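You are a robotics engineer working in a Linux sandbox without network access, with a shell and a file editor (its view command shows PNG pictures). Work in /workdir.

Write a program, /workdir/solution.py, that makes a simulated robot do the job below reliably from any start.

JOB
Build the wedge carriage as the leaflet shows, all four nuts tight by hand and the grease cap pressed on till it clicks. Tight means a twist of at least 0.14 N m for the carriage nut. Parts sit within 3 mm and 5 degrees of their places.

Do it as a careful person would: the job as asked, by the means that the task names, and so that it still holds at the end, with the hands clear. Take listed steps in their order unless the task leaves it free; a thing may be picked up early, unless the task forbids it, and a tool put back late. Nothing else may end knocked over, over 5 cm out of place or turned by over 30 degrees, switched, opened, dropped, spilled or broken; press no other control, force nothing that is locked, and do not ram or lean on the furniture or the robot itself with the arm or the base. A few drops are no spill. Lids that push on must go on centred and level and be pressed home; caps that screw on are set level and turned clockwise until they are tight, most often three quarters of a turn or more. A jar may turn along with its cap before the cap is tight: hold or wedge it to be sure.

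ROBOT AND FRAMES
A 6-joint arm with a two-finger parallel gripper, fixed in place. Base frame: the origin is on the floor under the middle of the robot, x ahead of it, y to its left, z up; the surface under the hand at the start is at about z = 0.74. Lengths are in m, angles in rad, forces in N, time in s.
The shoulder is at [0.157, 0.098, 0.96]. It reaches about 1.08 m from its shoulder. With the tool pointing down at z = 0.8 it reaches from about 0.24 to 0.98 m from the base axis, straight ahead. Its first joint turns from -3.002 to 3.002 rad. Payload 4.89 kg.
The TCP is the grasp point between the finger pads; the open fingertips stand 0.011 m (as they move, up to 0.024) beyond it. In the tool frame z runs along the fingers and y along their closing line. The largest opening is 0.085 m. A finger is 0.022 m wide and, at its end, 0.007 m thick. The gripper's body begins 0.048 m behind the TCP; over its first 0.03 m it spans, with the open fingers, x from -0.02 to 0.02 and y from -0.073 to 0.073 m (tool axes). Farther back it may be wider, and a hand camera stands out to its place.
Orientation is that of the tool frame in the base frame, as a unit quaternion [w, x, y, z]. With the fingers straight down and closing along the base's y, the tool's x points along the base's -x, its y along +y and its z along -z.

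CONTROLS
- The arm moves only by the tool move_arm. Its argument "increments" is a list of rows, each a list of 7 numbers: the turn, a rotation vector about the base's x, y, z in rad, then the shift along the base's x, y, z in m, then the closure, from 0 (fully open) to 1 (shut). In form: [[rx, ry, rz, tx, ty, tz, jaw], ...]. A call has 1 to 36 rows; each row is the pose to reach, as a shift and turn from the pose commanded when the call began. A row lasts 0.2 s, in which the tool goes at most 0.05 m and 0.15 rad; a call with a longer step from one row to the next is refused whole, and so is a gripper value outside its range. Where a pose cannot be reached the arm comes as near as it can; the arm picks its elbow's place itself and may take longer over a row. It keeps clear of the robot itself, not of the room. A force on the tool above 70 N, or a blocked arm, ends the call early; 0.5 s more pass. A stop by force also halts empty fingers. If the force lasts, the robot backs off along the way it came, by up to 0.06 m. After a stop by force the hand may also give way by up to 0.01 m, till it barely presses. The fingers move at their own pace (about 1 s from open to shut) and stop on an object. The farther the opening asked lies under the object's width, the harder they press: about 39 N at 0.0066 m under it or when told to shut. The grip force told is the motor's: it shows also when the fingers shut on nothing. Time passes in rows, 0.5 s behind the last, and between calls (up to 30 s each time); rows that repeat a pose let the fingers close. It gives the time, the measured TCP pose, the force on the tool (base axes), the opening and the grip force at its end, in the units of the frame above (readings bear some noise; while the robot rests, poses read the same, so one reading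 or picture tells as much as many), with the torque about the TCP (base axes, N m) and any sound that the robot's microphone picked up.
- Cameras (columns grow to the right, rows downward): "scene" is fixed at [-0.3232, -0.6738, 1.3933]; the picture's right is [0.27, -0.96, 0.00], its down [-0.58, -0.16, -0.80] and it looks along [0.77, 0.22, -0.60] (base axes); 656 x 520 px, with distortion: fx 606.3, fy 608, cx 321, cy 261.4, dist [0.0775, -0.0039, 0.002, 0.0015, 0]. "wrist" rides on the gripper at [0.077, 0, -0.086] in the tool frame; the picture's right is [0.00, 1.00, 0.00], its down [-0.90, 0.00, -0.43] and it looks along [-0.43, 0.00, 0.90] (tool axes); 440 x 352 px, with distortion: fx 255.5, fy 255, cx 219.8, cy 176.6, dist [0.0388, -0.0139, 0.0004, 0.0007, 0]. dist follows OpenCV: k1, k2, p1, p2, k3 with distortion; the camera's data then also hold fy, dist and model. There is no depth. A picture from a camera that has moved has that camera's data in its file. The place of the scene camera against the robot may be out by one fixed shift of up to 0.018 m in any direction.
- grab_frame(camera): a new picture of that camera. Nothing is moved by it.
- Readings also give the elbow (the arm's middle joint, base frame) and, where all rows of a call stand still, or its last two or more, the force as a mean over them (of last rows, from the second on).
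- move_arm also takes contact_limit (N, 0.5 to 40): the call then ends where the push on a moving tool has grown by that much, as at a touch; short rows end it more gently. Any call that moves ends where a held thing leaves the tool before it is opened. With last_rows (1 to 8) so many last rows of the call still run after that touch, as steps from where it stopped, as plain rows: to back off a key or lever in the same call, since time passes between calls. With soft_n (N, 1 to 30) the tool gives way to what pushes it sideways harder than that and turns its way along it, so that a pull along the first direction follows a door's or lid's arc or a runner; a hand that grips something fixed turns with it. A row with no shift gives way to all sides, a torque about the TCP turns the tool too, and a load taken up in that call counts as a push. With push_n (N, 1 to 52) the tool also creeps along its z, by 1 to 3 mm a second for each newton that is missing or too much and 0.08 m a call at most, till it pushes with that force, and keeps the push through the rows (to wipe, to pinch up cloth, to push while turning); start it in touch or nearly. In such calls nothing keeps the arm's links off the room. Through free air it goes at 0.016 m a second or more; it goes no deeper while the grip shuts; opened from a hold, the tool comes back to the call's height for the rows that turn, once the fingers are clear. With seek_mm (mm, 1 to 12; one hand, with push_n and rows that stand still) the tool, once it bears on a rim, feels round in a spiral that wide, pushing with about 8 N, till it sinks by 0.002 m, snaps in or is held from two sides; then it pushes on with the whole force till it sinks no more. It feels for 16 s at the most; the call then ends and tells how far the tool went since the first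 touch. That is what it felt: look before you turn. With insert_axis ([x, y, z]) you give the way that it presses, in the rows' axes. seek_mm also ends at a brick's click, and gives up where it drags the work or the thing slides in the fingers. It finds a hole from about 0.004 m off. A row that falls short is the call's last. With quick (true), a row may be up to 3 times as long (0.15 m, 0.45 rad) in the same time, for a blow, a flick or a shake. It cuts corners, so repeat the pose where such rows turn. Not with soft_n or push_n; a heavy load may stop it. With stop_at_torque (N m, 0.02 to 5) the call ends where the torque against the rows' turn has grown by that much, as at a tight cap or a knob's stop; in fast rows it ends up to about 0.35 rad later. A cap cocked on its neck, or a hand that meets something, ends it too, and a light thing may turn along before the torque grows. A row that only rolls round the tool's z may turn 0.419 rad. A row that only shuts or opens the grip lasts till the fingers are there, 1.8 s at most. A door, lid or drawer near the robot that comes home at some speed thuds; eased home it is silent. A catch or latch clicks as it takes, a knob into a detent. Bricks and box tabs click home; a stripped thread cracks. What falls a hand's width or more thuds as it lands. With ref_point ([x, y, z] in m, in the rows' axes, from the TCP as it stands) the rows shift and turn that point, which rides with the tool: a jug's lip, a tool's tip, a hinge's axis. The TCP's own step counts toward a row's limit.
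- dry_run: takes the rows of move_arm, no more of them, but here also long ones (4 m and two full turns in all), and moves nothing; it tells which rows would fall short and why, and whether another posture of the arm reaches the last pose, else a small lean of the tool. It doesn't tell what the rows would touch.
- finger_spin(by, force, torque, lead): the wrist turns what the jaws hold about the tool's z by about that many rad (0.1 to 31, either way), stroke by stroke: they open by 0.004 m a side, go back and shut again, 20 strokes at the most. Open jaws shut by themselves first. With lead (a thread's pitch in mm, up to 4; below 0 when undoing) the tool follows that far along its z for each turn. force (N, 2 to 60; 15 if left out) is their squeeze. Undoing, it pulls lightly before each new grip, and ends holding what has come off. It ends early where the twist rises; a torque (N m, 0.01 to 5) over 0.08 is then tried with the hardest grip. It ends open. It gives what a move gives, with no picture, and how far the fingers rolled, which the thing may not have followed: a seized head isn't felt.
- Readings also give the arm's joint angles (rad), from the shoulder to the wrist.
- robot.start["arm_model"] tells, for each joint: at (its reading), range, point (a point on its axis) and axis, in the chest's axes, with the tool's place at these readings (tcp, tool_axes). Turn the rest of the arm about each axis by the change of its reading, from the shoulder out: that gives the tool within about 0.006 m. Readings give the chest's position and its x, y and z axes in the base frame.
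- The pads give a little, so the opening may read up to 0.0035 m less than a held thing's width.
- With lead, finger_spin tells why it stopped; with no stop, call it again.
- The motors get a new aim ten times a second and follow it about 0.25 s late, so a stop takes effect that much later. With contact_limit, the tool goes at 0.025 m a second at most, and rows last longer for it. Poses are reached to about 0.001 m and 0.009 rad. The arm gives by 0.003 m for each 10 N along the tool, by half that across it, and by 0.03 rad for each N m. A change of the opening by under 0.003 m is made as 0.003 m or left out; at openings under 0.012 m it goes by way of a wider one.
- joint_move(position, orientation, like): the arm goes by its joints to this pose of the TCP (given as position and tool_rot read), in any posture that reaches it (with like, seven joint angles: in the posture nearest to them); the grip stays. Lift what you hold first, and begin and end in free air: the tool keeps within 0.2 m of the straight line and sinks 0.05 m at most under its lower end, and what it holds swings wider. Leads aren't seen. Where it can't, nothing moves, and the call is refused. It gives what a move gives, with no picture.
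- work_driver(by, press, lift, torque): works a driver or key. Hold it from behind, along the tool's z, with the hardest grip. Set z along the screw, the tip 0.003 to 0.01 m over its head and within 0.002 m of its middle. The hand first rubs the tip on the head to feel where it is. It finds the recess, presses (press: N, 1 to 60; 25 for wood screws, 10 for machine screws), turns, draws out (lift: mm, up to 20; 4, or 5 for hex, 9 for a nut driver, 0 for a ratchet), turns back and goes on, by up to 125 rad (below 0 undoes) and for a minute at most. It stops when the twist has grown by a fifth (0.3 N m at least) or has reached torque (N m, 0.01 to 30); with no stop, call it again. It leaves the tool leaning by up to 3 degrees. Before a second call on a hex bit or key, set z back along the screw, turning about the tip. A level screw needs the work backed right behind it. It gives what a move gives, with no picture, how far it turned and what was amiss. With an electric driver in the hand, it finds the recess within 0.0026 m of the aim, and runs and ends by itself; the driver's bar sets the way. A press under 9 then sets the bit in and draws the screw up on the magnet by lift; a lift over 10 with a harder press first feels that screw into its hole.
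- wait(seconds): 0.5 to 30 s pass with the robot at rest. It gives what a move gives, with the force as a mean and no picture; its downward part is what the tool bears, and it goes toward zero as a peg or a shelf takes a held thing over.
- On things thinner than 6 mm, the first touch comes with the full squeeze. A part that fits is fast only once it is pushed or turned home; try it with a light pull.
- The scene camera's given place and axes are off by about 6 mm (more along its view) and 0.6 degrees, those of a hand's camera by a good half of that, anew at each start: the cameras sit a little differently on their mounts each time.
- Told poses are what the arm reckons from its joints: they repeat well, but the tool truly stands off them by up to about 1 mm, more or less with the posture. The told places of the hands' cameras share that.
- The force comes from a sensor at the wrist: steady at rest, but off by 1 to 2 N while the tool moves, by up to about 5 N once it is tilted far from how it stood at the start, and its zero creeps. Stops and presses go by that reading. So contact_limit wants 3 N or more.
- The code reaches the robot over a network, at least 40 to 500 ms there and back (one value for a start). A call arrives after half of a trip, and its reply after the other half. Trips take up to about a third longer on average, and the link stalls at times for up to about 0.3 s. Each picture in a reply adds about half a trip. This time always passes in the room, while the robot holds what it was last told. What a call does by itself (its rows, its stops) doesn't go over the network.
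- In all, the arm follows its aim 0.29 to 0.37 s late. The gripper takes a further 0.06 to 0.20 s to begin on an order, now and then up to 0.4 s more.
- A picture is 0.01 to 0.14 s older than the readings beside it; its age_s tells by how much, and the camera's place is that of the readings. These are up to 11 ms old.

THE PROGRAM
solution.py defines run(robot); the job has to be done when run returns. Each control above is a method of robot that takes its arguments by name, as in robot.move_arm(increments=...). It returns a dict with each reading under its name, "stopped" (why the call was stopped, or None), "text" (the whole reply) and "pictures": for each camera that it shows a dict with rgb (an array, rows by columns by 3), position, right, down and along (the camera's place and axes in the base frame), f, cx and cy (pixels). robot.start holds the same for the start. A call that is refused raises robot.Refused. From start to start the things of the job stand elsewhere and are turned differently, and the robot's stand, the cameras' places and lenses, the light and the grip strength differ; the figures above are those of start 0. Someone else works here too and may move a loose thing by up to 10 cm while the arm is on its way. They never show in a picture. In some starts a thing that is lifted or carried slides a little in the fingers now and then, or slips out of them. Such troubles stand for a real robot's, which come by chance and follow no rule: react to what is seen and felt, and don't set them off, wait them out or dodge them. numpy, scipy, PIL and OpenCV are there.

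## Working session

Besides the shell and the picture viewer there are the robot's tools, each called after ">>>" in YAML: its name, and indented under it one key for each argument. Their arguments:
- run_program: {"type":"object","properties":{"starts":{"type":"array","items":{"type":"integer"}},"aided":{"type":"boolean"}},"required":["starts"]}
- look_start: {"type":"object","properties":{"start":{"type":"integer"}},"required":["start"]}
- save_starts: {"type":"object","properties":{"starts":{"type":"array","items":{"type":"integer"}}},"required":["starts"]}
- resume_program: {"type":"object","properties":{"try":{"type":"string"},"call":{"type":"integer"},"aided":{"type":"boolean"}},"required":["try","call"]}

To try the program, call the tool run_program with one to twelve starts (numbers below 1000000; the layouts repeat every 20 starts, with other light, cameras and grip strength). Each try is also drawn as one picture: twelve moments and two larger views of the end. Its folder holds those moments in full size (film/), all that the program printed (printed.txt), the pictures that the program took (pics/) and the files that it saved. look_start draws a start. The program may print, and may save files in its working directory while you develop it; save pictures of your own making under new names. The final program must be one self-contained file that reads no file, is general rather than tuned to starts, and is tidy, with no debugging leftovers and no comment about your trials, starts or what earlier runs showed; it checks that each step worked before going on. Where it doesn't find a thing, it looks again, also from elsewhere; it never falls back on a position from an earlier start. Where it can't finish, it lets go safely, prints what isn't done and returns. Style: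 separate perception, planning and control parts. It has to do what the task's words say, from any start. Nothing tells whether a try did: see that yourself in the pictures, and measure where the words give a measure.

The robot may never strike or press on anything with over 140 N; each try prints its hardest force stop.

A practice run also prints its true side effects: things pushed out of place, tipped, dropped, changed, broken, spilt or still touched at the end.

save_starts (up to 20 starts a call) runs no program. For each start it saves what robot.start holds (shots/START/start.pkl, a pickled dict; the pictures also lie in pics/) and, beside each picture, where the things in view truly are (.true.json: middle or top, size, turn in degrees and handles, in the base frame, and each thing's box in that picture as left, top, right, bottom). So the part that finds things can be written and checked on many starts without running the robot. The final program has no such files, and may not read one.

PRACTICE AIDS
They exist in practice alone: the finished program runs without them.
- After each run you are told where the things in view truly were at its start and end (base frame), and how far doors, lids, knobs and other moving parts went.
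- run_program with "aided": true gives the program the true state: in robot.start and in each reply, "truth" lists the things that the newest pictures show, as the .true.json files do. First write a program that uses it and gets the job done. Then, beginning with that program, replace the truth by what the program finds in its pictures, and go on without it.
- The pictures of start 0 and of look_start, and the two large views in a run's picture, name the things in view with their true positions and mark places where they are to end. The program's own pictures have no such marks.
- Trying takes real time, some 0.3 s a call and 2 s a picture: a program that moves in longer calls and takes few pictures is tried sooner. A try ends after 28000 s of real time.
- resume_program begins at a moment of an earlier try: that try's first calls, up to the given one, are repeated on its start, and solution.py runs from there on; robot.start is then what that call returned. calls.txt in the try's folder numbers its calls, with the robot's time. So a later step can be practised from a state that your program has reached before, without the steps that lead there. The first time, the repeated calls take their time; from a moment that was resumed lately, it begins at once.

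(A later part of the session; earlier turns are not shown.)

```bash
cd /workdir && cat src/a_parts.py src/d_plan.py
```

```text
"""Builds the wedge carriage: pads, dowels, shims, spacers, keepers, washers, nuts, bush, cap.

Sections: geometry, the parts, perception, planning, control, the job.
Lengths are in m and angles in rad. A pose is a 4 x 4 matrix; a part's frame has its origin in
the middle of its underside, z along its axis and x along its length.
"""
import contextlib
import copy
import functools
import itertools
from dataclasses import dataclass, replace

import cv2
import numpy as np
from scipy import ndimage
from scipy.spatial.transform import Rotation

MM = 0.001
DEG = np.pi / 180
UP = np.array([0.0, 0.0, 1.0])
SIDES = (-1, 1)


# ======================================================================================
# Geometry
# ======================================================================================

def turn(vector):
    return Rotation.from_rotvec(vector).as_matrix()


def turn_of(axes):
    return Rotation.from_matrix(axes).as_rotvec()


def unit(vector):
    return vector / (np.linalg.norm(vector) + 1e-12)


def turn_between(a, b):
    """The shortest turn, as a vector, from one direction to another."""
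    axis = np.cross(a, b)
    return unit(axis) * np.arctan2(np.linalg.norm(axis), a @ b)


def make_pose(place=(0, 0, 0), axes=None):
    pose = np.eye(4)
    pose[:3, 3] = place
    if axes is not None:
        pose[:3, :3] = axes
    return pose


def flat_pose(x, y, z, yaw=0.0):
    return make_pose((x, y, z), turn(yaw * UP))


def shifted(pose, by):
    return make_pose(pose[:3, 3] + by, pose[:3, :3])


def carry(pose, points):
    """Points given in a pose's frame, in the frame around it."""
    return np.asarray(points) @ pose[:3, :3].T + pose[:3, 3]


def inverse(pose):
    return make_pose(-pose[:3, 3] @ pose[:3, :3], pose[:3, :3].T)


def difference(pose, other):
    """The shift and the turn that lead from the other pose to this one."""
    return np.r_[(pose - other)[:3, 3], turn_of(pose[:3, :3] @ other[:3, :3].T)]


def heading(yaw):
    return np.array([np.cos(yaw), np.sin(yaw), 0.0])


def bearing(vector):
    return float(np.arctan2(vector[1], vector[0]))


def wrap(angle, period=2 * np.pi):
    return (angle + period / 2) % period - period / 2


def apart(a, b):
    """The distance of two points, seen from above."""
    return float(np.hypot(a[0] - b[0], a[1] - b[1]))


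def ring(radius, z, x=0.0, y=0.0, corners=32):
    angles = np.arange(corners) * 2 * np.pi / corners
    return np.c_[x + radius * np.cos(angles), y + radius * np.sin(angles), np.full(corners, z)]


def drum(radius, low, high, corners=32):
    return np.vstack([ring(radius, z, corners=corners) for z in (low, high)])


def block(length, width, low, high, x=0.0, y=0.0):
    return np.array([(x + i * length / 2, y + j * width / 2, z)
                     for z in (low, high) for i, j in ((-1, -1), (1, -1), (1, 1), (-1, 1))])


@dataclass
class Solid:
    """A box or a cylinder about the origin of its pose."""
    pose: np.ndarray
    half: np.ndarray
    round: bool = False

    def at(self, pose):
        return Solid(pose @ self.pose, self.half, self.round)

    @property
    def corners(self):
        x, y, z = self.half
        return carry(self.pose, drum(x, -z, z, 16) if self.round else block(2 * x, 2 * y, -z, z))

    def distances(self, points):
        """How far points are from it; below zero inside."""
        local = abs((np.asarray(points) - self.pose[:3, 3]) @ self.pose[:3, :3])
        if self.round:
            local[..., 0] = np.hypot(local[..., 0], local[..., 1])
            local[..., 1] = -1
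        beyond = local - self.half
        return np.linalg.norm(np.maximum(beyond, 0), axis=-1) + np.minimum(beyond.max(-1), 0)


class Obstacles:
    """Solids to keep clear of, and poses of the tool that have been tried in vain."""

    def __init__(self, solids, shunned=()):
        self.solids, self.shunned = solids, shunned
        self.low, self.high = (np.array([bound(solid.corners, 0) for solid in solids]) for bound in (np.min, np.max))

    def least(self, points, radii=0.0, above=-np.inf):
        """How near spheres come to the solids that reach above some height; 0.03 at the most."""
        low, high = (points.T - radii).min(1) - 0.03, (points.T + radii).max(1) + 0.03
        near = (self.low < high).all(1) & (self.high > low).all(1) & (self.high[:, 2] > above)
        return min([0.03] + [(self.solids[index].distances(points) - radii).min() for index in np.flatnonzero(near)])

    def gap(self, points, radii=0.0):
        """The same for the solids that reach up to the spheres."""
        return self.least(points, radii, (points[:, 2] - radii).min() - 0.5 * MM)

    def shuns(self, tool):
        return any(np.linalg.norm((tool - other)[:3, 3]) < 6 * MM and abs((tool * other)[:3, 1:3].sum(0)).min() > 0.97
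                   for other in self.shunned)

    def drop(self, points):
        """How far points can sink till they meet the solids; below zero if they are in them a little."""
        by = -8 * MM
        for _ in range(12):
            by += max(self.least(points - by * UP), 0)
        return by


def box(length, width, low, high, x=0.0, y=0.0):
    return Solid(make_pose((x, y, (low + high) / 2)), np.array([length, width, high - low]) / 2)


def post(radius, low, high, x=0.0, y=0.0):
    return Solid(make_pose((x, y, (low + high) / 2)), np.array([radius, radius, (high - low) / 2]), True)


# ======================================================================================
# The parts
# ======================================================================================

# A pixel's tone is (warmth, redness, lightness), all against the wood's. A cue tells which
# way the tone changes from beside a face onto it.
COLD, GOLD, RED = (-1.0, 0.0, 0.0), (1.0, 0.0, 0.0), (0.0, 1.0, 0.0)
LIGHT, DARK, ANY = (0.0, 0.0, 1.0), (0.0, 0.0, -0.6), (0.0, 0.0, 0.0)


@dataclass
class Face:
    """A convex piece whose outline shows in a picture. A mark lies flat on another piece."""
    corners: np.ndarray
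    cue: tuple
    mark: bool = False


@dataclass(eq=False)
class Kind:
    """A kind of thing. Upright steel mirrors the wood in its sides, so only its top is a face."""
    name: str
    colour: str
    body: list
    faces: list
    period: float = 0.0     # the turn about z after which it looks the same; 0 if round
    width: float = 0.0      # across the fingers
    tips: tuple = ()        # how far over its underside the fingertips hold it, the best first
    holds: tuple = (0.0,)   # how far from its middle it can be held without swinging
    straddle: float = 0.0   # the opening with which the fingertips press on its top
    toppled: tuple = ()     # the tilts at which it can rest other than upright
    sides: list = None      # its faces when it rests so
    steady: float = 0.0     # the tilt from which it still settles upright

    def corners(self):
        return np.vstack([solid.corners for solid in self.body])

    @property
    def height(self):
        return self.corners[:, 2].max()

    @property
    def is_bar(self):
        return self.body[0].half[0] > 0.04

    @property
    def reversible(self):
        return np.pi not in self.toppled


def holes(xs, y, z, radius, cue=DARK):
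    return [Face(ring(radius, z, x, y), cue, mark=True) for x in xs]


def with_ends(corners):
    """A prism's outline, and those of its two ends."""
    return [Face(corners, ANY), *[Face(end, ANY, mark=True) for end in np.split(corners, 2)]]


HEAVY_HOLDS = tuple(np.array([0, -8, 8, -20, 20]) * MM)
LIGHT_HOLDS = HEAVY_HOLDS + (-36 * MM, 36 * MM)
BENCH_Z = 0.74
PLATE_TOP, STUD_TOP = 16 * MM, 59 * MM
STUD_X, STUD_Y, POCKET_X = 108 * MM, 48 * MM, 72 * MM
STUDS = [(i * STUD_X, j * STUD_Y) for i in (-1, 1) for j in (-1, 1)]
BORE, NIPPLE = (0.0, 100 * MM), (36 * MM, 100 * MM)
PLATE_LABEL = block(0.066, 0, 0, PLATE_TOP, 0, -0.075)
KEEPER_HOLES_Y = 8 * MM
BOARD_TOP, RACK_TOP = 14 * MM, 22 * MM
PEGS = [(-47.5 * MM, y * MM) for y in (-84, -28, 28, 84)]
RACKS = [(60.5 * MM, 0.0), (114.5 * MM, 0.0)]

PLATE = Kind(
    "carriage plate", "blue",
    [box(0.25, 0.15, 0, PLATE_TOP), box(0.096, 0.08, 0, PLATE_TOP, 0, 0.085),
     post(6 * MM, 0, 28 * MM, *NIPPLE), *[post(5 * MM, 0, STUD_TOP, *at) for at in STUDS]],
    [Face(block(0.25, 0.15, 0, PLATE_TOP), COLD), Face(block(0.096, 0.08, 0, PLATE_TOP, 0, 0.085), COLD),
     *holes([BORE[0]], BORE[1], PLATE_TOP, 14.15 * MM), *holes([-STUD_X, STUD_X], 0, PLATE_TOP, 5.1 * MM)],
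    period=2 * np.pi)
BOARD = Kind(
    "board", "wood",
    [box(0.275, 0.23, 0, BOARD_TOP), *[box(0.1, 0.007, 0, RACK_TOP, 0.0875, y) for y in (-0.024, 0.024)],
     *[post(0.005, 0, 0.03, *at) for at in PEGS], *[post(0.008, 0, RACK_TOP, *at) for at in PEGS]],
    [Face(block(0.275, 0.23, BOARD_TOP, BOARD_TOP), ANY)], period=2 * np.pi)
SLOPE = make_pose((0, 0, 0.005), turn((60 * DEG, 0, 0)))
LEAFLET = Kind(
    "leaflet", "grey",
    [box(0.43, 0.31, -0.06, 0.004, 0, 0.15).at(SLOPE), box(0.43, 0.12, 0, 0.2, 0, 0.18)],
    [Face(carry(SLOPE, block(0.42, 0.297, 0, 0, 0, 0.1485)), COLD)], period=2 * np.pi)

PAD = Kind(
    "wear pad", "white", [box(0.11, 0.03, 0, 12.5 * MM)],
    [Face(block(0.11, 0.03, 0, 12.3 * MM), LIGHT)],
    period=np.pi, width=0.03, tips=(6.5 * MM,), holds=LIGHT_HOLDS, steady=55 * DEG,
    sides=with_ends(block(0.11, 0.03, 0, 12.3 * MM)))
DOWEL = Kind(
    "dowel pin", "grey", [post(5 * MM, 0, 28 * MM)],
    [Face(ring(4.7 * MM, 27.8 * MM), COLD)],
    width=0.01, tips=(13 * MM,), toppled=(90 * DEG,), sides=with_ends(drum(5 * MM, 0, 27.8 * MM)), steady=5 * DEG)
SHIM = Kind(
    "brass shim", "gold", [box(0.14, 0.026, 0, 1.5 * MM)],
    [Face(block(0.14, 0.026, 0.5 * MM, 1.5 * MM), ANY), *holes([-STUD_Y, 0, STUD_Y], 0, 1.5 * MM, 5.5 * MM, ANY)],
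    period=np.pi, width=0.026, tips=(-3 * MM, 0.7 * MM), holds=LIGHT_HOLDS, straddle=0.025, steady=55 * DEG)
SPACER = Kind(
    "spacer bar", "grey", [box(0.14, 0.026, 0, 18 * MM)],
    [Face(block(0.14, 0.026, 17.8 * MM, 17.8 * MM), COLD), *holes([-STUD_Y, 0, STUD_Y], 0, 17.6 * MM, 5.35 * MM)],
    period=np.pi, width=0.026, tips=(7.5 * MM,), holds=HEAVY_HOLDS, steady=45 * DEG,
    sides=[*with_ends(block(0.14, 0.026, 0, 17.8 * MM)), *holes([-STUD_Y, 0, STUD_Y], 0, 17.6 * MM, 5.35 * MM),
           *holes([-STUD_Y, 0, STUD_Y], 0, 0, 5.35 * MM)])
KEEPER = Kind(
    "keeper bar", "red", [box(0.14, 0.042, 0, 0.01)],
    [Face(block(0.14, 0.042, 0, 0.01), RED), *holes([-STUD_Y, STUD_Y], KEEPER_HOLES_Y, 9.8 * MM, 5.5 * MM)],
    period=2 * np.pi, width=0.042, tips=(2 * MM,), holds=HEAVY_HOLDS, steady=55 * DEG)
WASHER = Kind(
    "washer", "grey", [post(12.5 * MM, 0, 4 * MM)],
    [Face(drum(12.4 * MM, 0.5 * MM, 4 * MM), COLD)],
    width=0.025, tips=(-2 * MM, 0.7 * MM), straddle=0.015, steady=55 * DEG,
    sides=[Face(drum(12.4 * MM, 0, 4 * MM), ANY), *holes([0], 0, 4 * MM, 5.4 * MM), *holes([0], 0, 0, 5.4 * MM)])
NUT = Kind(
    "nut", "grey", [post(9.3 * MM, 0, 0.01)],
    [Face(ring(9.85 * MM, 0.01, corners=6), COLD), *holes([0], 0, 0.01, 5.25 * MM)],
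    period=np.pi / 3, width=0.017, tips=(2.5 * MM,), toppled=(90 * DEG,), steady=40 * DEG,
    sides=[*with_ends(drum(9.8 * MM, 0, 0.01, 6)), *holes([0], 0, 0.01, 5.25 * MM), *holes([0], 0, 0, 5.25 * MM)])
BUSH = Kind(
    "flanged bush", "gold", [post(18 * MM, 15 * MM, 23 * MM), post(14 * MM, 0, 15 * MM)],
    [Face(ring(17.8 * MM, 22.7 * MM), ANY), *holes([0], 0, 22.7 * MM, 10.1 * MM)],
    width=0.036, tips=(13 * MM,), straddle=0.021, toppled=(75 * DEG, np.pi), steady=25 * DEG,
    sides=[Face(drum(17.8 * MM, 15.5 * MM, 22.5 * MM), ANY), Face(drum(13.8 * MM, 0.5 * MM, 15 * MM), ANY),
           *holes([0], 0, 22.7 * MM, 10.1 * MM), *holes([0], 0, 0, 10.1 * MM), *holes([0], 0, 0, 13.6 * MM, ANY)])
CAP = Kind(
    "grease cap", "gold", [post(6.5 * MM, 0, 13 * MM)],
    [Face(drum(6.5 * MM, 0, 12.7 * MM), GOLD)],
    width=0.013, tips=(4 * MM,), toppled=(90 * DEG, np.pi), steady=20 * DEG)


@dataclass(eq=False)
class Thing:
    kind: Kind
    pose: np.ndarray
    worth: float = 1.0      # how much it looks like its kind

    @property
    def middle(self):
        return carry(self.pose, (0, 0, self.kind.height / 2))

    @property
    def tilt(self):
        return float(np.arccos(np.clip(self.pose[2, 2], -1, 1)))

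    @property
    def upright(self):
        return self.tilt < 3 * DEG

    @property
    def solids(self):
        return [solid.at(self.pose) for solid in self.kind.body]

    @property
    def corners(self):
        return carry(self.pose, self.kind.corners)

    def at(self, pose):
        return Thing(self.kind, pose @ self.pose, self.worth)

    def flipped(self):
        return Thing(self.kind, self.pose @ make_pose(self.kind.height * UP, turn((0, np.pi, 0))), self.worth)

    @property
    def skin(self):
        """Points on it, close enough to each other to tell what it would touch."""
        corners = self.corners
        if not self.kind.is_bar:
            return corners[::2]
        lines = [corners[[i, j]] for i, j in ((0, 1), (3, 2), (4, 5), (7, 6))]
        return np.vstack([np.linspace(*line, 21) for line in lines + [(lines[0] + lines[1]) / 2]])

    @property
    def faces(self):
        return self.kind.faces if self.upright or not self.kind.sides else self.kind.sides


def resting(kind, tilt):
    """A part's pose when it rests with this tilt on the level z = 0, its middle over the origin."""
    axes = turn((0, tilt, 0)) @ turn(UP * (30 * DEG if tilt and kind is NUT else 0))
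    corners = (kind.sides[0].corners if tilt and kind is NUT else kind.corners) @ axes.T
    return make_pose((-axes[0, 2] * kind.height / 2, 0, -corners[:, 2].min()), axes)


@dataclass(eq=False)
class Slot:
    """A part's place on the plate. Heights are those of the part's underside over the bench."""
    kind: Kind
    pose: np.ndarray
    mouth: float            # the height at which it begins to go in or on
    short: float = 0.0      # the last bit, which it is dropped, pressed or screwed

    @property
    def seat(self):
        return self.pose[2, 3]


SLOTS = [
    *[Slot(PAD, flat_pose(side * POCKET_X, 0, 11 * MM, np.pi / 2), PLATE_TOP) for side in SIDES],
    *[Slot(DOWEL, flat_pose(side * STUD_X, 0, 3.6 * MM), PLATE_TOP, 4.5 * MM) for side in SIDES],
    *[Slot(SHIM, flat_pose(side * STUD_X, 0, PLATE_TOP, np.pi / 2), STUD_TOP, 12 * MM) for side in SIDES],
    *[Slot(SPACER, flat_pose(side * STUD_X, 0, 17.5 * MM, np.pi / 2), STUD_TOP) for side in SIDES],
    *[Slot(KEEPER, flat_pose(side * (STUD_X - KEEPER_HOLES_Y), 0, 35.5 * MM, -side * np.pi / 2), STUD_TOP)
      for side in SIDES],
    *[Slot(WASHER, flat_pose(*at, 45.5 * MM), STUD_TOP, 4 * MM) for at in STUDS],
    *[Slot(NUT, flat_pose(*at, 50.2 * MM), STUD_TOP, 8 * MM) for at in STUDS],
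    Slot(BUSH, flat_pose(*BORE, 0.5 * MM), PLATE_TOP, 9.2 * MM),
    Slot(CAP, flat_pose(*NIPPLE, 19.4 * MM), 28 * MM, 1.8 * MM)]
PUSH_FITS = (DOWEL, BUSH, CAP)
THIN = (SHIM, WASHER)


# ======================================================================================
< truncated lines 387-545 >
...iew in views if view is not None]


def sweep(distance, direction, spread, z, turned):
    """Poses along an arc round the arm's axis."""
    count = int(2 * abs(spread) * distance / 0.12) + 2
    return [make_pose(polar(distance, angle, z), tool_axes(angle + turned))
            for angle in direction + np.linspace(-spread, spread, count)]


def search_places(layout, first):
    """Places all over the bench, ever farther from the first."""
    points = [point for point in layout.bench.places(8).reshape(-1, 3)
              if layout.bench.inland(point) > 0.03 and 0.35 < apart(point, ARM_AXIS) < 0.95]
    return spread_out([first, *sorted(points, key=lambda point: apart(point, first))], 0.16, 24)


def spread_out(points, distance, most):
    """The first of these points that aren't close to an earlier one."""
    chosen, points = [], np.reshape(points, (-1, 3))
    while len(points) and len(chosen) < most:
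        chosen.append(points[0])
        points = points[np.linalg.norm((points - points[0])[:, :2], axis=1) > distance]
    return chosen


def calibration_views(plate):
    """Views of the plate that differ in height, turn and lean."""
    middle = carry(plate.pose, (0, 0.02, PLATE_TOP))
    views = []
    for height, turned, pitch, roll, aside in (
            (0.17, -1.4, 0, 0, 0), (0.09, -1.4, 0, 0, 0.06), (0.09, 0, 0, 0, -0.06), (0.15, 0, 0, 0.5, 0),
            (0.15, 0, 0.45, 0, 0), (0.15, 0, 0, -0.5, 0), (0.15, 0, -0.3, 0, 0), (0.17, 0, 0, 0, 0),
            (0.09, 0, 0, 0, 0.06), (0.09, 1.4, 0, 0, -0.06), (0.17, 1.4, 0, 0, 0), (0.17, 2.6, 0, 0, 0)):
        yaw = outward(middle) + turned
        left = heading(yaw + np.pi / 2)
        axes = tool_axes(yaw, roll * heading(yaw) - pitch * left)
        views.append(make_pose(middle - height * axes[:, 2] + aside * left, axes))
    return views


# ---- taking a part squarely, and putting it in ----------------------------------------

@dataclass
class Grasp:
    tool: np.ndarray
    width: float
    opening: float          # on the way in
    merit: float
    skims: bool = False     # the fingertips are to touch what the part lies on

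    def before(self, height):
        """The tool's pose this much higher on its way in, which is as steep as the pads allow."""
        line = self.tool[:3, 1]
        return shifted(self.tool, height * (UP - line[2] * line) / (1 - line[2] ** 2))


def grasp_of(point, axes, width, obstacles, aside=0.0, depth=0.0):
    """The grasp that has a point of the part at this place on the pads, or None if there is no room."""
    tool = make_pose(point - axes @ (aside, 0, finger_reach(width) - depth), axes)
    if room(obstacles, tool, width) < LEAST_ROOM:
        return None
    gap, play = max((min(room(obstacles, tool, width + 2 * play), play, 6 * MM), play)
                    for play in (7 * MM, 4 * MM, 2.5 * MM))
    grasp = Grasp(tool, width, width + 2 * play, gap - 0.5 * MM * abs(posture(tool).roll))
    gaps = [gap] + [room(obstacles, grasp.before(height), grasp.opening) for height in (0.008, 0.02)]
    return grasp if min(gaps) > LEAST_ROOM else None


def square_grasp(thing, slot, layout):
    """The best grasp of an upright part that lets it be put in its slot, or None."""
    kind, obstacles = thing.kind, layout.round_about(thing)
    step = np.pi if kind.is_bar else np.pi / 3 if kind is NUT else np.pi / 12
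    for tips in kind.tips if thing.upright else ():
        skims = kind in THIN and tips > 0
        pitches = (SKIM_PITCH, -SKIM_PITCH) if skims and kind.is_bar else (0.0,)
        grasps = []
        for yaw, along, pitch in itertools.product(np.arange(0, 2 * np.pi - 1e-6, step), kind.holds, pitches):
            axes = thing.pose[:3, :3] @ pitched(yaw, pitch)
            point = carry(thing.pose, (along, 0, tips))
            grasp = grasp_of(point, axes, kind.width, obstacles, FINGER_HALF * np.sign(pitch))
            if grasp:
                grasps.append(replace(grasp, merit=grasp.merit - 0.3 * abs(along), skims=skims))
        for grasp in sorted(grasps, key=lambda grasp: -grasp.merit):
            if fitting(slot, thing.at(inverse(grasp.tool)), layout) is not None:
                return grasp
    return None


def squared(pose):
    """A bar's pose in the hand once the pads have lined it up."""
    across = np.array([0.0, np.sign(pose[1, 1]), 0.0])
    along = unit(pose[:3, 0] * (1, 0, 1))
    return make_pose(pose[:3, 3], np.c_[along, across, np.cross(along, across)])


def roomiest(tools, opening, short, layout):
    obstacles = Obstacles(layout.solids())
    rated = [(min(room(obstacles, shifted(tool, short * UP), opening), 8 * MM) - MM * abs(posture(tool).roll), tool)
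             for tool in tools]
    merit, tool = max(rated, key=lambda item: item[0])
    return tool if merit > -0.005 else None


def fitting(slot, held, layout):
    """The tool's pose that has the held part on its seat, or None."""
    step = slot.kind.period if slot.kind.is_bar else np.pi / 2
    across = 0.0 if slot.kind.is_bar else bearing(inverse(held.pose)[:, 0])
    tools = [layout.plate.pose @ slot.pose @ flat_pose(0, 0, 0, yaw - across) @ inverse(held.pose)
             for yaw in np.arange(0, 2 * np.pi - 1e-6, step)]
    return roomiest(tools, slot.kind.width + 8 * MM, slot.short, layout)


def lies_in(thing, slot, layout):
    """Whether a part is in its slot, so that it needs a press at the most."""
    seat = layout.plate.pose @ slot.pose
    skew = wrap(bearing(thing.pose[:, 0]) - bearing(seat[:, 0]), np.pi) * slot.kind.is_bar
    proud = thing.pose[2, 3] - seat[2, 3] - slot.short * (slot.kind in PUSH_FITS)
    return thing.upright and apart(thing.pose[:, 3], seat[:, 3]) < 2.5 * MM and abs(skew) < 3 * DEG and proud < 2 * MM


def on_stud(thing, layout):
    return thing.middle[2] < layout.plate.pose[2, 3] + STUD_TOP + thing.kind.height / 2 and any(
        apart(thing.middle, carry(layout.plate.pose, (*stud, 0))) < 3 * MM for stud in STUDS)


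def pressing(slot, layout):
    """The tool's pose that has the fingertips on the seated part, or None."""
    kind, seat = slot.kind, layout.plate.pose @ slot.pose
    place = carry(seat, (0, 0, kind.height + finger_reach(kind.straddle)))
    tools = [make_pose(place, tool_axes(bearing(seat[:, 0]) + k * np.pi / 2)) for k in range(4)]
    return roomiest(tools, kind.straddle, MM, layout)


# ---- putting right a part that lies badly ---------------------------------------------

LEANS = np.array([(pitch, roll, 0) for pitch in range(-60, 61, 5) for roll in range(-55, 56, 5)
                  if np.hypot(pitch, roll) <= 60]) * DEG
UPS = Rotation.from_rotvec(LEANS).apply(-UP)    # the ways in which the hand can lean: up, in its frame


@dataclass
class Tipping:
    """How the hand leans to set a part down."""
    merit: float
    up: np.ndarray          # in the tool's frame
    height: float           # of the TCP over the bench
    slack: float            # by how much lower the hand could go


@functools.lru_cache(maxsize=None)
def hand_heights(width):
    """For each lean, how high over the bench the TCP has to stay while the fingers let go."""
    spheres = np.vstack([hand_spheres(opening) for opening in (width, width + RELEASE)])
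    margins = spheres[:, 3] + np.where(spheres[:, 3] > 0, 9 * MM, 0.8 * MM)
    return (margins - UPS @ spheres[:, :3].T).max(1)


def tipping(held, width, upside_down=False):
    """The lean that leaves the held part upright; failing that, one that is upside down on its side."""
    kind = held.kind
    touching, least = -(UPS @ held.corners.T).min(1), hand_heights(round(width, 4))
    fall = np.maximum(least - touching, 0)
    rise = UPS @ held.pose[:3, 2]
    tilt = np.arccos(np.clip(abs(rise) if kind.reversible else rise, -1, 1))
    harmless = 0.0 if kind in PUSH_FITS else np.where((tilt < 15 * DEG) | (kind is not SPACER), 6 * MM, 0.0)
    gain = np.select([fall > harmless, tilt <= kind.steady, upside_down & (rise > -0.3)], [-1, 1, 0.5])
    merit = gain - 0.002 * np.minimum(tilt / kind.steady, 2) - 0.002 * np.linalg.norm(LEANS, axis=1) - 0.3 * fall
    best = merit.argmax()
    return Tipping(merit[best], UPS[best], (touching + fall)[best], np.clip(touching - least, 0, 4 * MM)[best])


def free_spots(layout, part, near):
    """Bare places for a part on the bench within easy reach, the handiest first."""
    view, radius = layout.bench, 0.07 if part.kind.is_bar else 0.02
    points = view.places(3)
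    wood = view.mean("wood", view.footprint([ring(radius + 0.015, 0)], 0) == 0)[::3, ::3]
    distance = np.linalg.norm((points - ARM_AXIS)[..., :2], axis=-1)
    points = points[(wood > 0.75) & (distance > 0.42) & (distance < 0.82)] * (1, 1, 0) + BENCH_Z * UP
    free = np.min([solid.distances(points + 5 * MM * UP) for solid in layout.solids(part)[1:]], 0)
    order = np.argsort(0.08 * np.linalg.norm(points - near, axis=1) - np.minimum(free, radius + 0.05))
    return spread_out(points[order[(free[order] > 0.02) & (free[order] < 0.2)]], 0.04, 8)


def setting_down(held, width, lean, spots, obstacles):
    """The pose toward which the tool sinks, with this lean, to leave the held part at a free spot; or None."""
    leaning = turn(turn_between(POINTING_DOWN @ lean.up, UP)) @ POINTING_DOWN
    for spot in spots:
        rated = []
        for yaw in outward(spot) + np.arange(-150, 151, 30) * DEG:
            axes = turn(yaw * UP) @ leaning
            tool = make_pose(spot - np.r_[(axes @ held.middle)[:2], -lean.height], axes)
            gap = min(room(obstacles, shifted(tool, 0.6 * MM * UP), opening, held)
                      for opening in (width, width + RELEASE))
            rated.append((min(gap, 0.02) - MM * abs(posture(tool).roll), gap, tool))
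        _, gap, tool = max(rated, key=lambda item: item[0])
        if gap > 0.008:
            return shifted(tool, -lean.slack * UP)
    return None


def pinches(thing):
    """(point, line, width, merit) for the ways in which the fingers can close on a part."""
    kind, (along, across, axis) = thing.kind, thing.pose[:3, :3].T
    if kind.is_bar:
        upper = unit(across * across[2]) * (kind.width / 2 - 5 * MM)
        ways = [(thing.middle + hold * along + extra, line, width, -0.1 * abs(hold)) for hold in kind.holds
                for line, width, extra in ((across, kind.width, 0), (axis, kind.height, upper))]
    else:
        level = across if abs(axis[2]) > 0.998 or kind is NUT else unit(np.cross(axis, UP))
        heights = {DOWEL: (14 * MM, 9 * MM, 19 * MM), BUSH: (19 * MM,)}.get(kind, (kind.height / 2,))
        upper = unit(UP - axis[2] * axis) * max(kind.width / 2 - 8 * MM, 0)
        ways = [(thing.middle + upper, axis, kind.height, -MM)]
        for step, height in itertools.product(range(12), heights):
            skew = abs(wrap(step * 15 * DEG, 60 * DEG)) * (kind is NUT)
            width = kind.width * np.cos(30 * DEG - skew) / np.cos(30 * DEG)
            ways.append((carry(thing.pose, (0, 0, height)), turn(step * 15 * DEG * axis) @ level, width, -MM * skew))
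    return [(point, side * line, width, merit - 0.004 * abs(line[2]))
            for point, line, width, merit in ways for side in SIDES if abs(line[2]) < 0.75]


def regrasp(thing, layout):
    """(grasp, pose for setting down) that leave a part upright and handy, or else closer to that; or None."""
    obstacles, itself = layout.round_about(thing), Obstacles(thing.solids)
    asides = (0,) if thing.kind.is_bar else (0, -4 * MM, 4 * MM, -7.5 * MM, 7.5 * MM)
    options = []
    for (point, line, width, merit), pitch in itertools.product(pinches(thing), np.arange(-60, 61, 10) * DEG):
        axes = closing_along(line, pitch)
        for aside, depth in itertools.product(asides, (MM, 3 * MM, 5 * MM, 9 * MM)) if axes[2, 2] < -0.49 else ():
            tool = make_pose(point - axes @ (aside, 0, finger_reach(width) - depth), axes)
            held = thing.at(inverse(tool))
            lean = tipping(held, width, thing.pose[2, 2] < -0.5)
            grip = min(depth, FINGER_HALF - abs(aside), 5 * MM) - 0.002 * abs(pitch)
            options.append((lean.merit + merit + grip, (point, axes, width, obstacles, aside, depth), held, lean))

    best, spots = None, free_spots(layout, thing, thing.middle)
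    for promise, hold, held, lean in sorted(options, key=lambda option: -option[0]):
        if promise < -0.5 or best and promise + 6 * MM < best[0]:
            break
        grasp = grasp_of(*hold)
        if grasp and (not best or promise + grasp.merit > best[0]) and room(itself, grasp.tool, grasp.opening) > MM:
            landing = setting_down(held, grasp.width, lean, spots, obstacles)
            if landing is not None:
                best = promise + grasp.merit, grasp, landing
    return best and best[1:]


def fingertip_poses(thing):
    """Poses in which the shut fingers stand on a part's top, the most central and upright first."""
    itself, tip = Obstacles(thing.solids), finger_reach(0)
    face = hand_spheres(0.0)[hand_spheres(0.0)[:, 2] == tip, :3]
    for lean, (x, y), yaw in itertools.product((0, 0.4), ((0, 0), (7, 0), (-7, 0), (7, 3), (-7, 3), (7, -3), (-7, -3)),
                                               bearing(thing.pose[:, 0]) + np.arange(0, 360, 15) * DEG):
        axes = tool_axes(yaw, -lean * heading(outward(thing.middle) + np.pi / 2))
        tool = make_pose(thing.middle + 0.02 * UP - axes @ (x * MM, y * MM, tip), axes)
        yield shifted(tool, -itself.drop(carry(tool, face)) * UP)


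def dragging(thing, layout):
    """(start, end) for drawing a part by its top to where it lies freest and within reach; or None."""
    obstacles, skin = layout.round_about(thing), thing.skin + 2 * MM * UP

    def handiness(shift):
        place = thing.middle + shift
        beyond = max(apart(place, ARM_AXIS) - 0.8, 0.42 - apart(place, ARM_AXIS), 0.6 * (-1.55 - outward(place)), 0)
        return min(obstacles.gap(skin + shift), 0.02) - beyond

    shifts = []
    least, inland = min(obstacles.gap(skin) - MM, 2 * MM), min(layout.bench.inland(thing.middle), 0.05)
    for yaw in bearing(thing.pose[:, 0]) + np.arange(0, 360, 15) * DEG:
        for shift in np.arange(0.006, 0.13, 0.006)[:, None] * heading(yaw):
            if obstacles.gap(skin + shift) < least or layout.bench.inland(thing.middle + shift) < inland:
                break
            shifts.append((handiness(shift) - 0.05 * np.linalg.norm(shift), shift))
    starts = [start for start in fingertip_poses(thing)
              if min(room(obstacles, shifted(start, height * UP), 0.0) for height in (0, 0.008, 0.02)) > LEAST_ROOM]
    for merit, shift in sorted(shifts, key=lambda item: -item[0])[:40]:
        for start in starts[:40] if merit > handiness(0) + MM else ():
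            way = (shifted(start, share * shift) for share in np.linspace(1, 0.1, 10))
            if all(room(obstacles, tool, 0.0) > LEAST_ROOM for tool in way):
                return start, shifted(start, shift)
    return None
```

```bash
cd /workdir && sed -n 1,165p src/d_plan.py
```

```text
# ======================================================================================
# Planning
# ======================================================================================

ARM_AXIS = np.array([0.06, 0.0, 0.96])
ARM_LENGTH, WRIST_ASIDE, WRIST_OUT, WRIST_BACK = 0.817, 0.1335, 0.1, 0.242
ROLL_LIMIT, SWING_LIMIT = 2.97, -1.89
FULL_OPENING, FINGER_HALF = 0.085, 0.011
RELEASE = 0.01          # by how much the fingers open to let go
LEAST_ROOM = 1.2 * MM
SKIM_PITCH = 0.4        # a flat shim is taken with the pads' corners
TRAVEL_Z = BENCH_Z + STUD_TOP + 13 * MM
POINTING_DOWN = np.diag([-1.0, 1.0, -1.0])


def tool_axes(yaw, lean=(0, 0, 0)):
    """The tool pointing down, its camera behind it as seen along the yaw, and then leant."""
    return turn(lean) @ turn(yaw * UP) @ POINTING_DOWN


def pitched(yaw, pitch):
    """The tool with its fingers tipped forward about their closing line."""
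    return tool_axes(yaw, -pitch * heading(yaw + np.pi / 2))


def closing_along(line, pitch):
    """The tool's axes as near to pointing down as this closing line allows, and then tipped about it."""
    down = unit(line[2] * line - UP)
    return turn(-pitch * line) @ np.c_[np.cross(line, down), line, down]


def outward(place):
    return bearing(np.asarray(place)[:3] - ARM_AXIS)


def polar(distance, direction, z):
    return np.r_[(ARM_AXIS + distance * heading(direction))[:2], z]


# ---- what the arm can reach, and what it would touch ----------------------------------

@dataclass
class Posture:
    spare: float            # the length that the arm has left
    swing: float            # its first joint
    roll: float             # its last joint
    joints: np.ndarray      # points within the wrist's joints and the forearm


def posture(tool):
    wrist = tool[:3, 3] - WRIST_BACK * tool[:3, 2] - ARM_AXIS
    swing = bearing(wrist) - np.arcsin(min(1.0, WRIST_ASIDE / np.hypot(*wrist[:2])))
    aside = heading(swing + np.pi / 2)
    out = unit(np.cross(tool[:3, 2], aside))
    bend = wrist - WRIST_OUT * out
    forearm = bend - WRIST_ASIDE * aside
    return Posture(ARM_LENGTH - np.linalg.norm(forearm), swing, np.arctan2(out @ tool[:3, 1], -out @ tool[:3, 0]),
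                   ARM_AXIS + np.array([wrist, bend, forearm, 0.85 * forearm, 0.7 * forearm]))


def reachable(tool):
    """Whether the arm is long enough, its joints turn far enough and it keeps off its own body."""
    arm = posture(tool)
    wrist, _, forearm = arm.joints[:3]
    folded = min(apart(wrist, ARM_AXIS) - 0.6 * max(ARM_AXIS[2] - forearm[2], 0), apart(tool[:3, 3], ARM_AXIS)) < 0.29
    return arm.spare > 0.012 and abs(arm.roll) < ROLL_LIMIT and arm.swing > SWING_LIMIT and not folded


@functools.lru_cache(maxsize=None)
def hand_spheres(opening):
    """Rows of (x, y, z, radius) in the tool's frame: the fingers' skin, links, body and camera."""
    tip, half = finger_reach(opening), opening / 2
    skin = [(x * MM, side * (half + share * np.interp(back, (0, 16, 40), (7, 15, 18)) * MM), tip - back * MM, 0)
            for back in (0, 4, 9, 16, 24, 32, 40) for x in (-11, -5.5, 0, 5.5, 11)
            for share in (0, 0.5, 1) for side in SIDES if back == 0 or share == 1 or abs(x) == 11]
    links = [(0, side * y, z, 0.02) for side in SIDES
             for y, z in ((half + 0.004, tip - 0.052), (half / 2 + 0.03, -0.048), (0.053, -0.064), (0.015, -0.066))]
    body = [(0, 0, -0.1, 0.04), (0, 0, -0.145, 0.045), (0, 0, -0.19, 0.05), (0.082, 0, -0.098, 0.028),
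            (0.05, 0, -0.11, 0.025)]
    return np.array(skin + links + body)


def room(obstacles, tool, opening, held=None):
    """How near the arm, and what it holds, come to obstacles; below zero if it can't get there."""
    if not reachable(tool) or obstacles.shuns(tool):
        return -1.0
    spheres = hand_spheres(round(opening, 4))
    skin, rest = spheres[spheres[:, 3] == 0], spheres[spheres[:, 3] > 0]
    gaps = [obstacles.gap(carry(tool, skin[:, :3])),
            obstacles.gap(np.vstack([carry(tool, rest[:, :3]), posture(tool).joints]), np.r_[rest[:, 3], [0.062] * 5])]
    return min(gaps + ([obstacles.gap(held.at(tool).skin)] if held else []))


# ---- ways through the air -------------------------------------------------------------

def lean_and_yaw(tool):
    """The inverse of tool_axes, with the yaw counted on as the last joint has it."""
    lean, arm = turn_between(-UP, tool[:3, 2]), posture(tool)
    return lean, arm.swing - arm.roll + wrap(bearing(-turn(-lean) @ tool[:3, 0]) - arm.swing + arm.roll)


def path(start, end, stride=0.045):
    """Poses from one to the other: round the arm's axis, and never through the last joint's stop."""
    def numbers(tool):
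        lean, yaw = lean_and_yaw(tool)
        return np.r_[apart(tool[:3, 3], ARM_AXIS), outward(tool[:3, 3]), tool[2, 3], lean, yaw]

    first, change = numbers(start), numbers(end) - numbers(start)
    length = np.linalg.norm(change[:3] * (1, max(first[0], first[0] + change[0]), 1))
    turning = np.linalg.norm(change[3:6]) + abs(change[6])
    count = int(max(length / stride, turning / 0.14)) + 1
    steps = (first + change * (k + 1) / count for k in range(count))
    return [make_pose(polar(*n[:3]), tool_axes(n[6], n[3:6])) for n in steps]


def lowest(tool, opening, held=None):
    """The height down to which the fingers and what they hold reach."""
    points = np.vstack([hand_spheres(round(opening, 4))[:, :3]] + ([held.corners] if held else []))
    return carry(tool, points)[:, 2].min()


def raised(tool, opening, held=None, level=TRAVEL_Z):
    """The same pose, high enough for the fingers and what they hold to be over this level."""
    return shifted(tool, UP * max(0.0, level - lowest(tool, opening, held)))


def route(start, goal, opening, obstacles, held=None):
    """Up, across and down: the lowest and straightest way that is clear."""
    def drawn_in(tool, by):
        distance = apart(tool[:3, 3], ARM_AXIS)
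        return make_pose(polar(max(distance - by, min(distance, 0.45)), outward(tool[:3, 3]), tool[2, 3]), tool[:3, :3])

    ways = []
    for lift, pull in ((0, 0), (0, 0.06), (0.06, 0.06), (0.03, 0.15), (0.12, 0.15), (0.22, 0.3)):
        over_start, over_goal = (raised(tool, opening, held, TRAVEL_Z + lift) for tool in (start, goal))
        stops = [over_start, drawn_in(over_start, pull), drawn_in(over_goal, pull), over_goal]
        across = [pose for leg in zip(stops, stops[1:]) for pose in path(*leg, 0.028 if held else 0.045)]
        clearance = min(room(obstacles, pose, opening, held) for pose in across)
        ways.append((clearance, path(start, over_start, 0.03) + across + path(over_goal, goal, 0.03)))
        if clearance > 0.01:
            break
    return max(ways, key=lambda way: way[0])[1]


# ---- where to look from ---------------------------------------------------------------

def view_of(target, turned, distance, obstacles):
    """A pose that shows a point from about this side and distance, or None."""
    direction = outward(target)
    for back, lean, extra in itertools.product((0, 0.04), (0, 0.2, 0.4, 0.6), (0, 0.4, -0.4)):
        axes = tool_axes(direction + turned + extra, -lean * heading(direction + np.pi / 2))
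        tool = make_pose(target - (distance + back) * axes[:, 2], axes)
        if room(obstacles, tool, FULL_OPENING) > 0.012:
            return tool
    return None


def views_of(target, turns, distance, obstacles):
    views = (view_of(target, turned, distance, obstacles) for turned in turns)
    return [view for view in views if view is not None]


def sweep(distance, direction, spread, z, turned):
```

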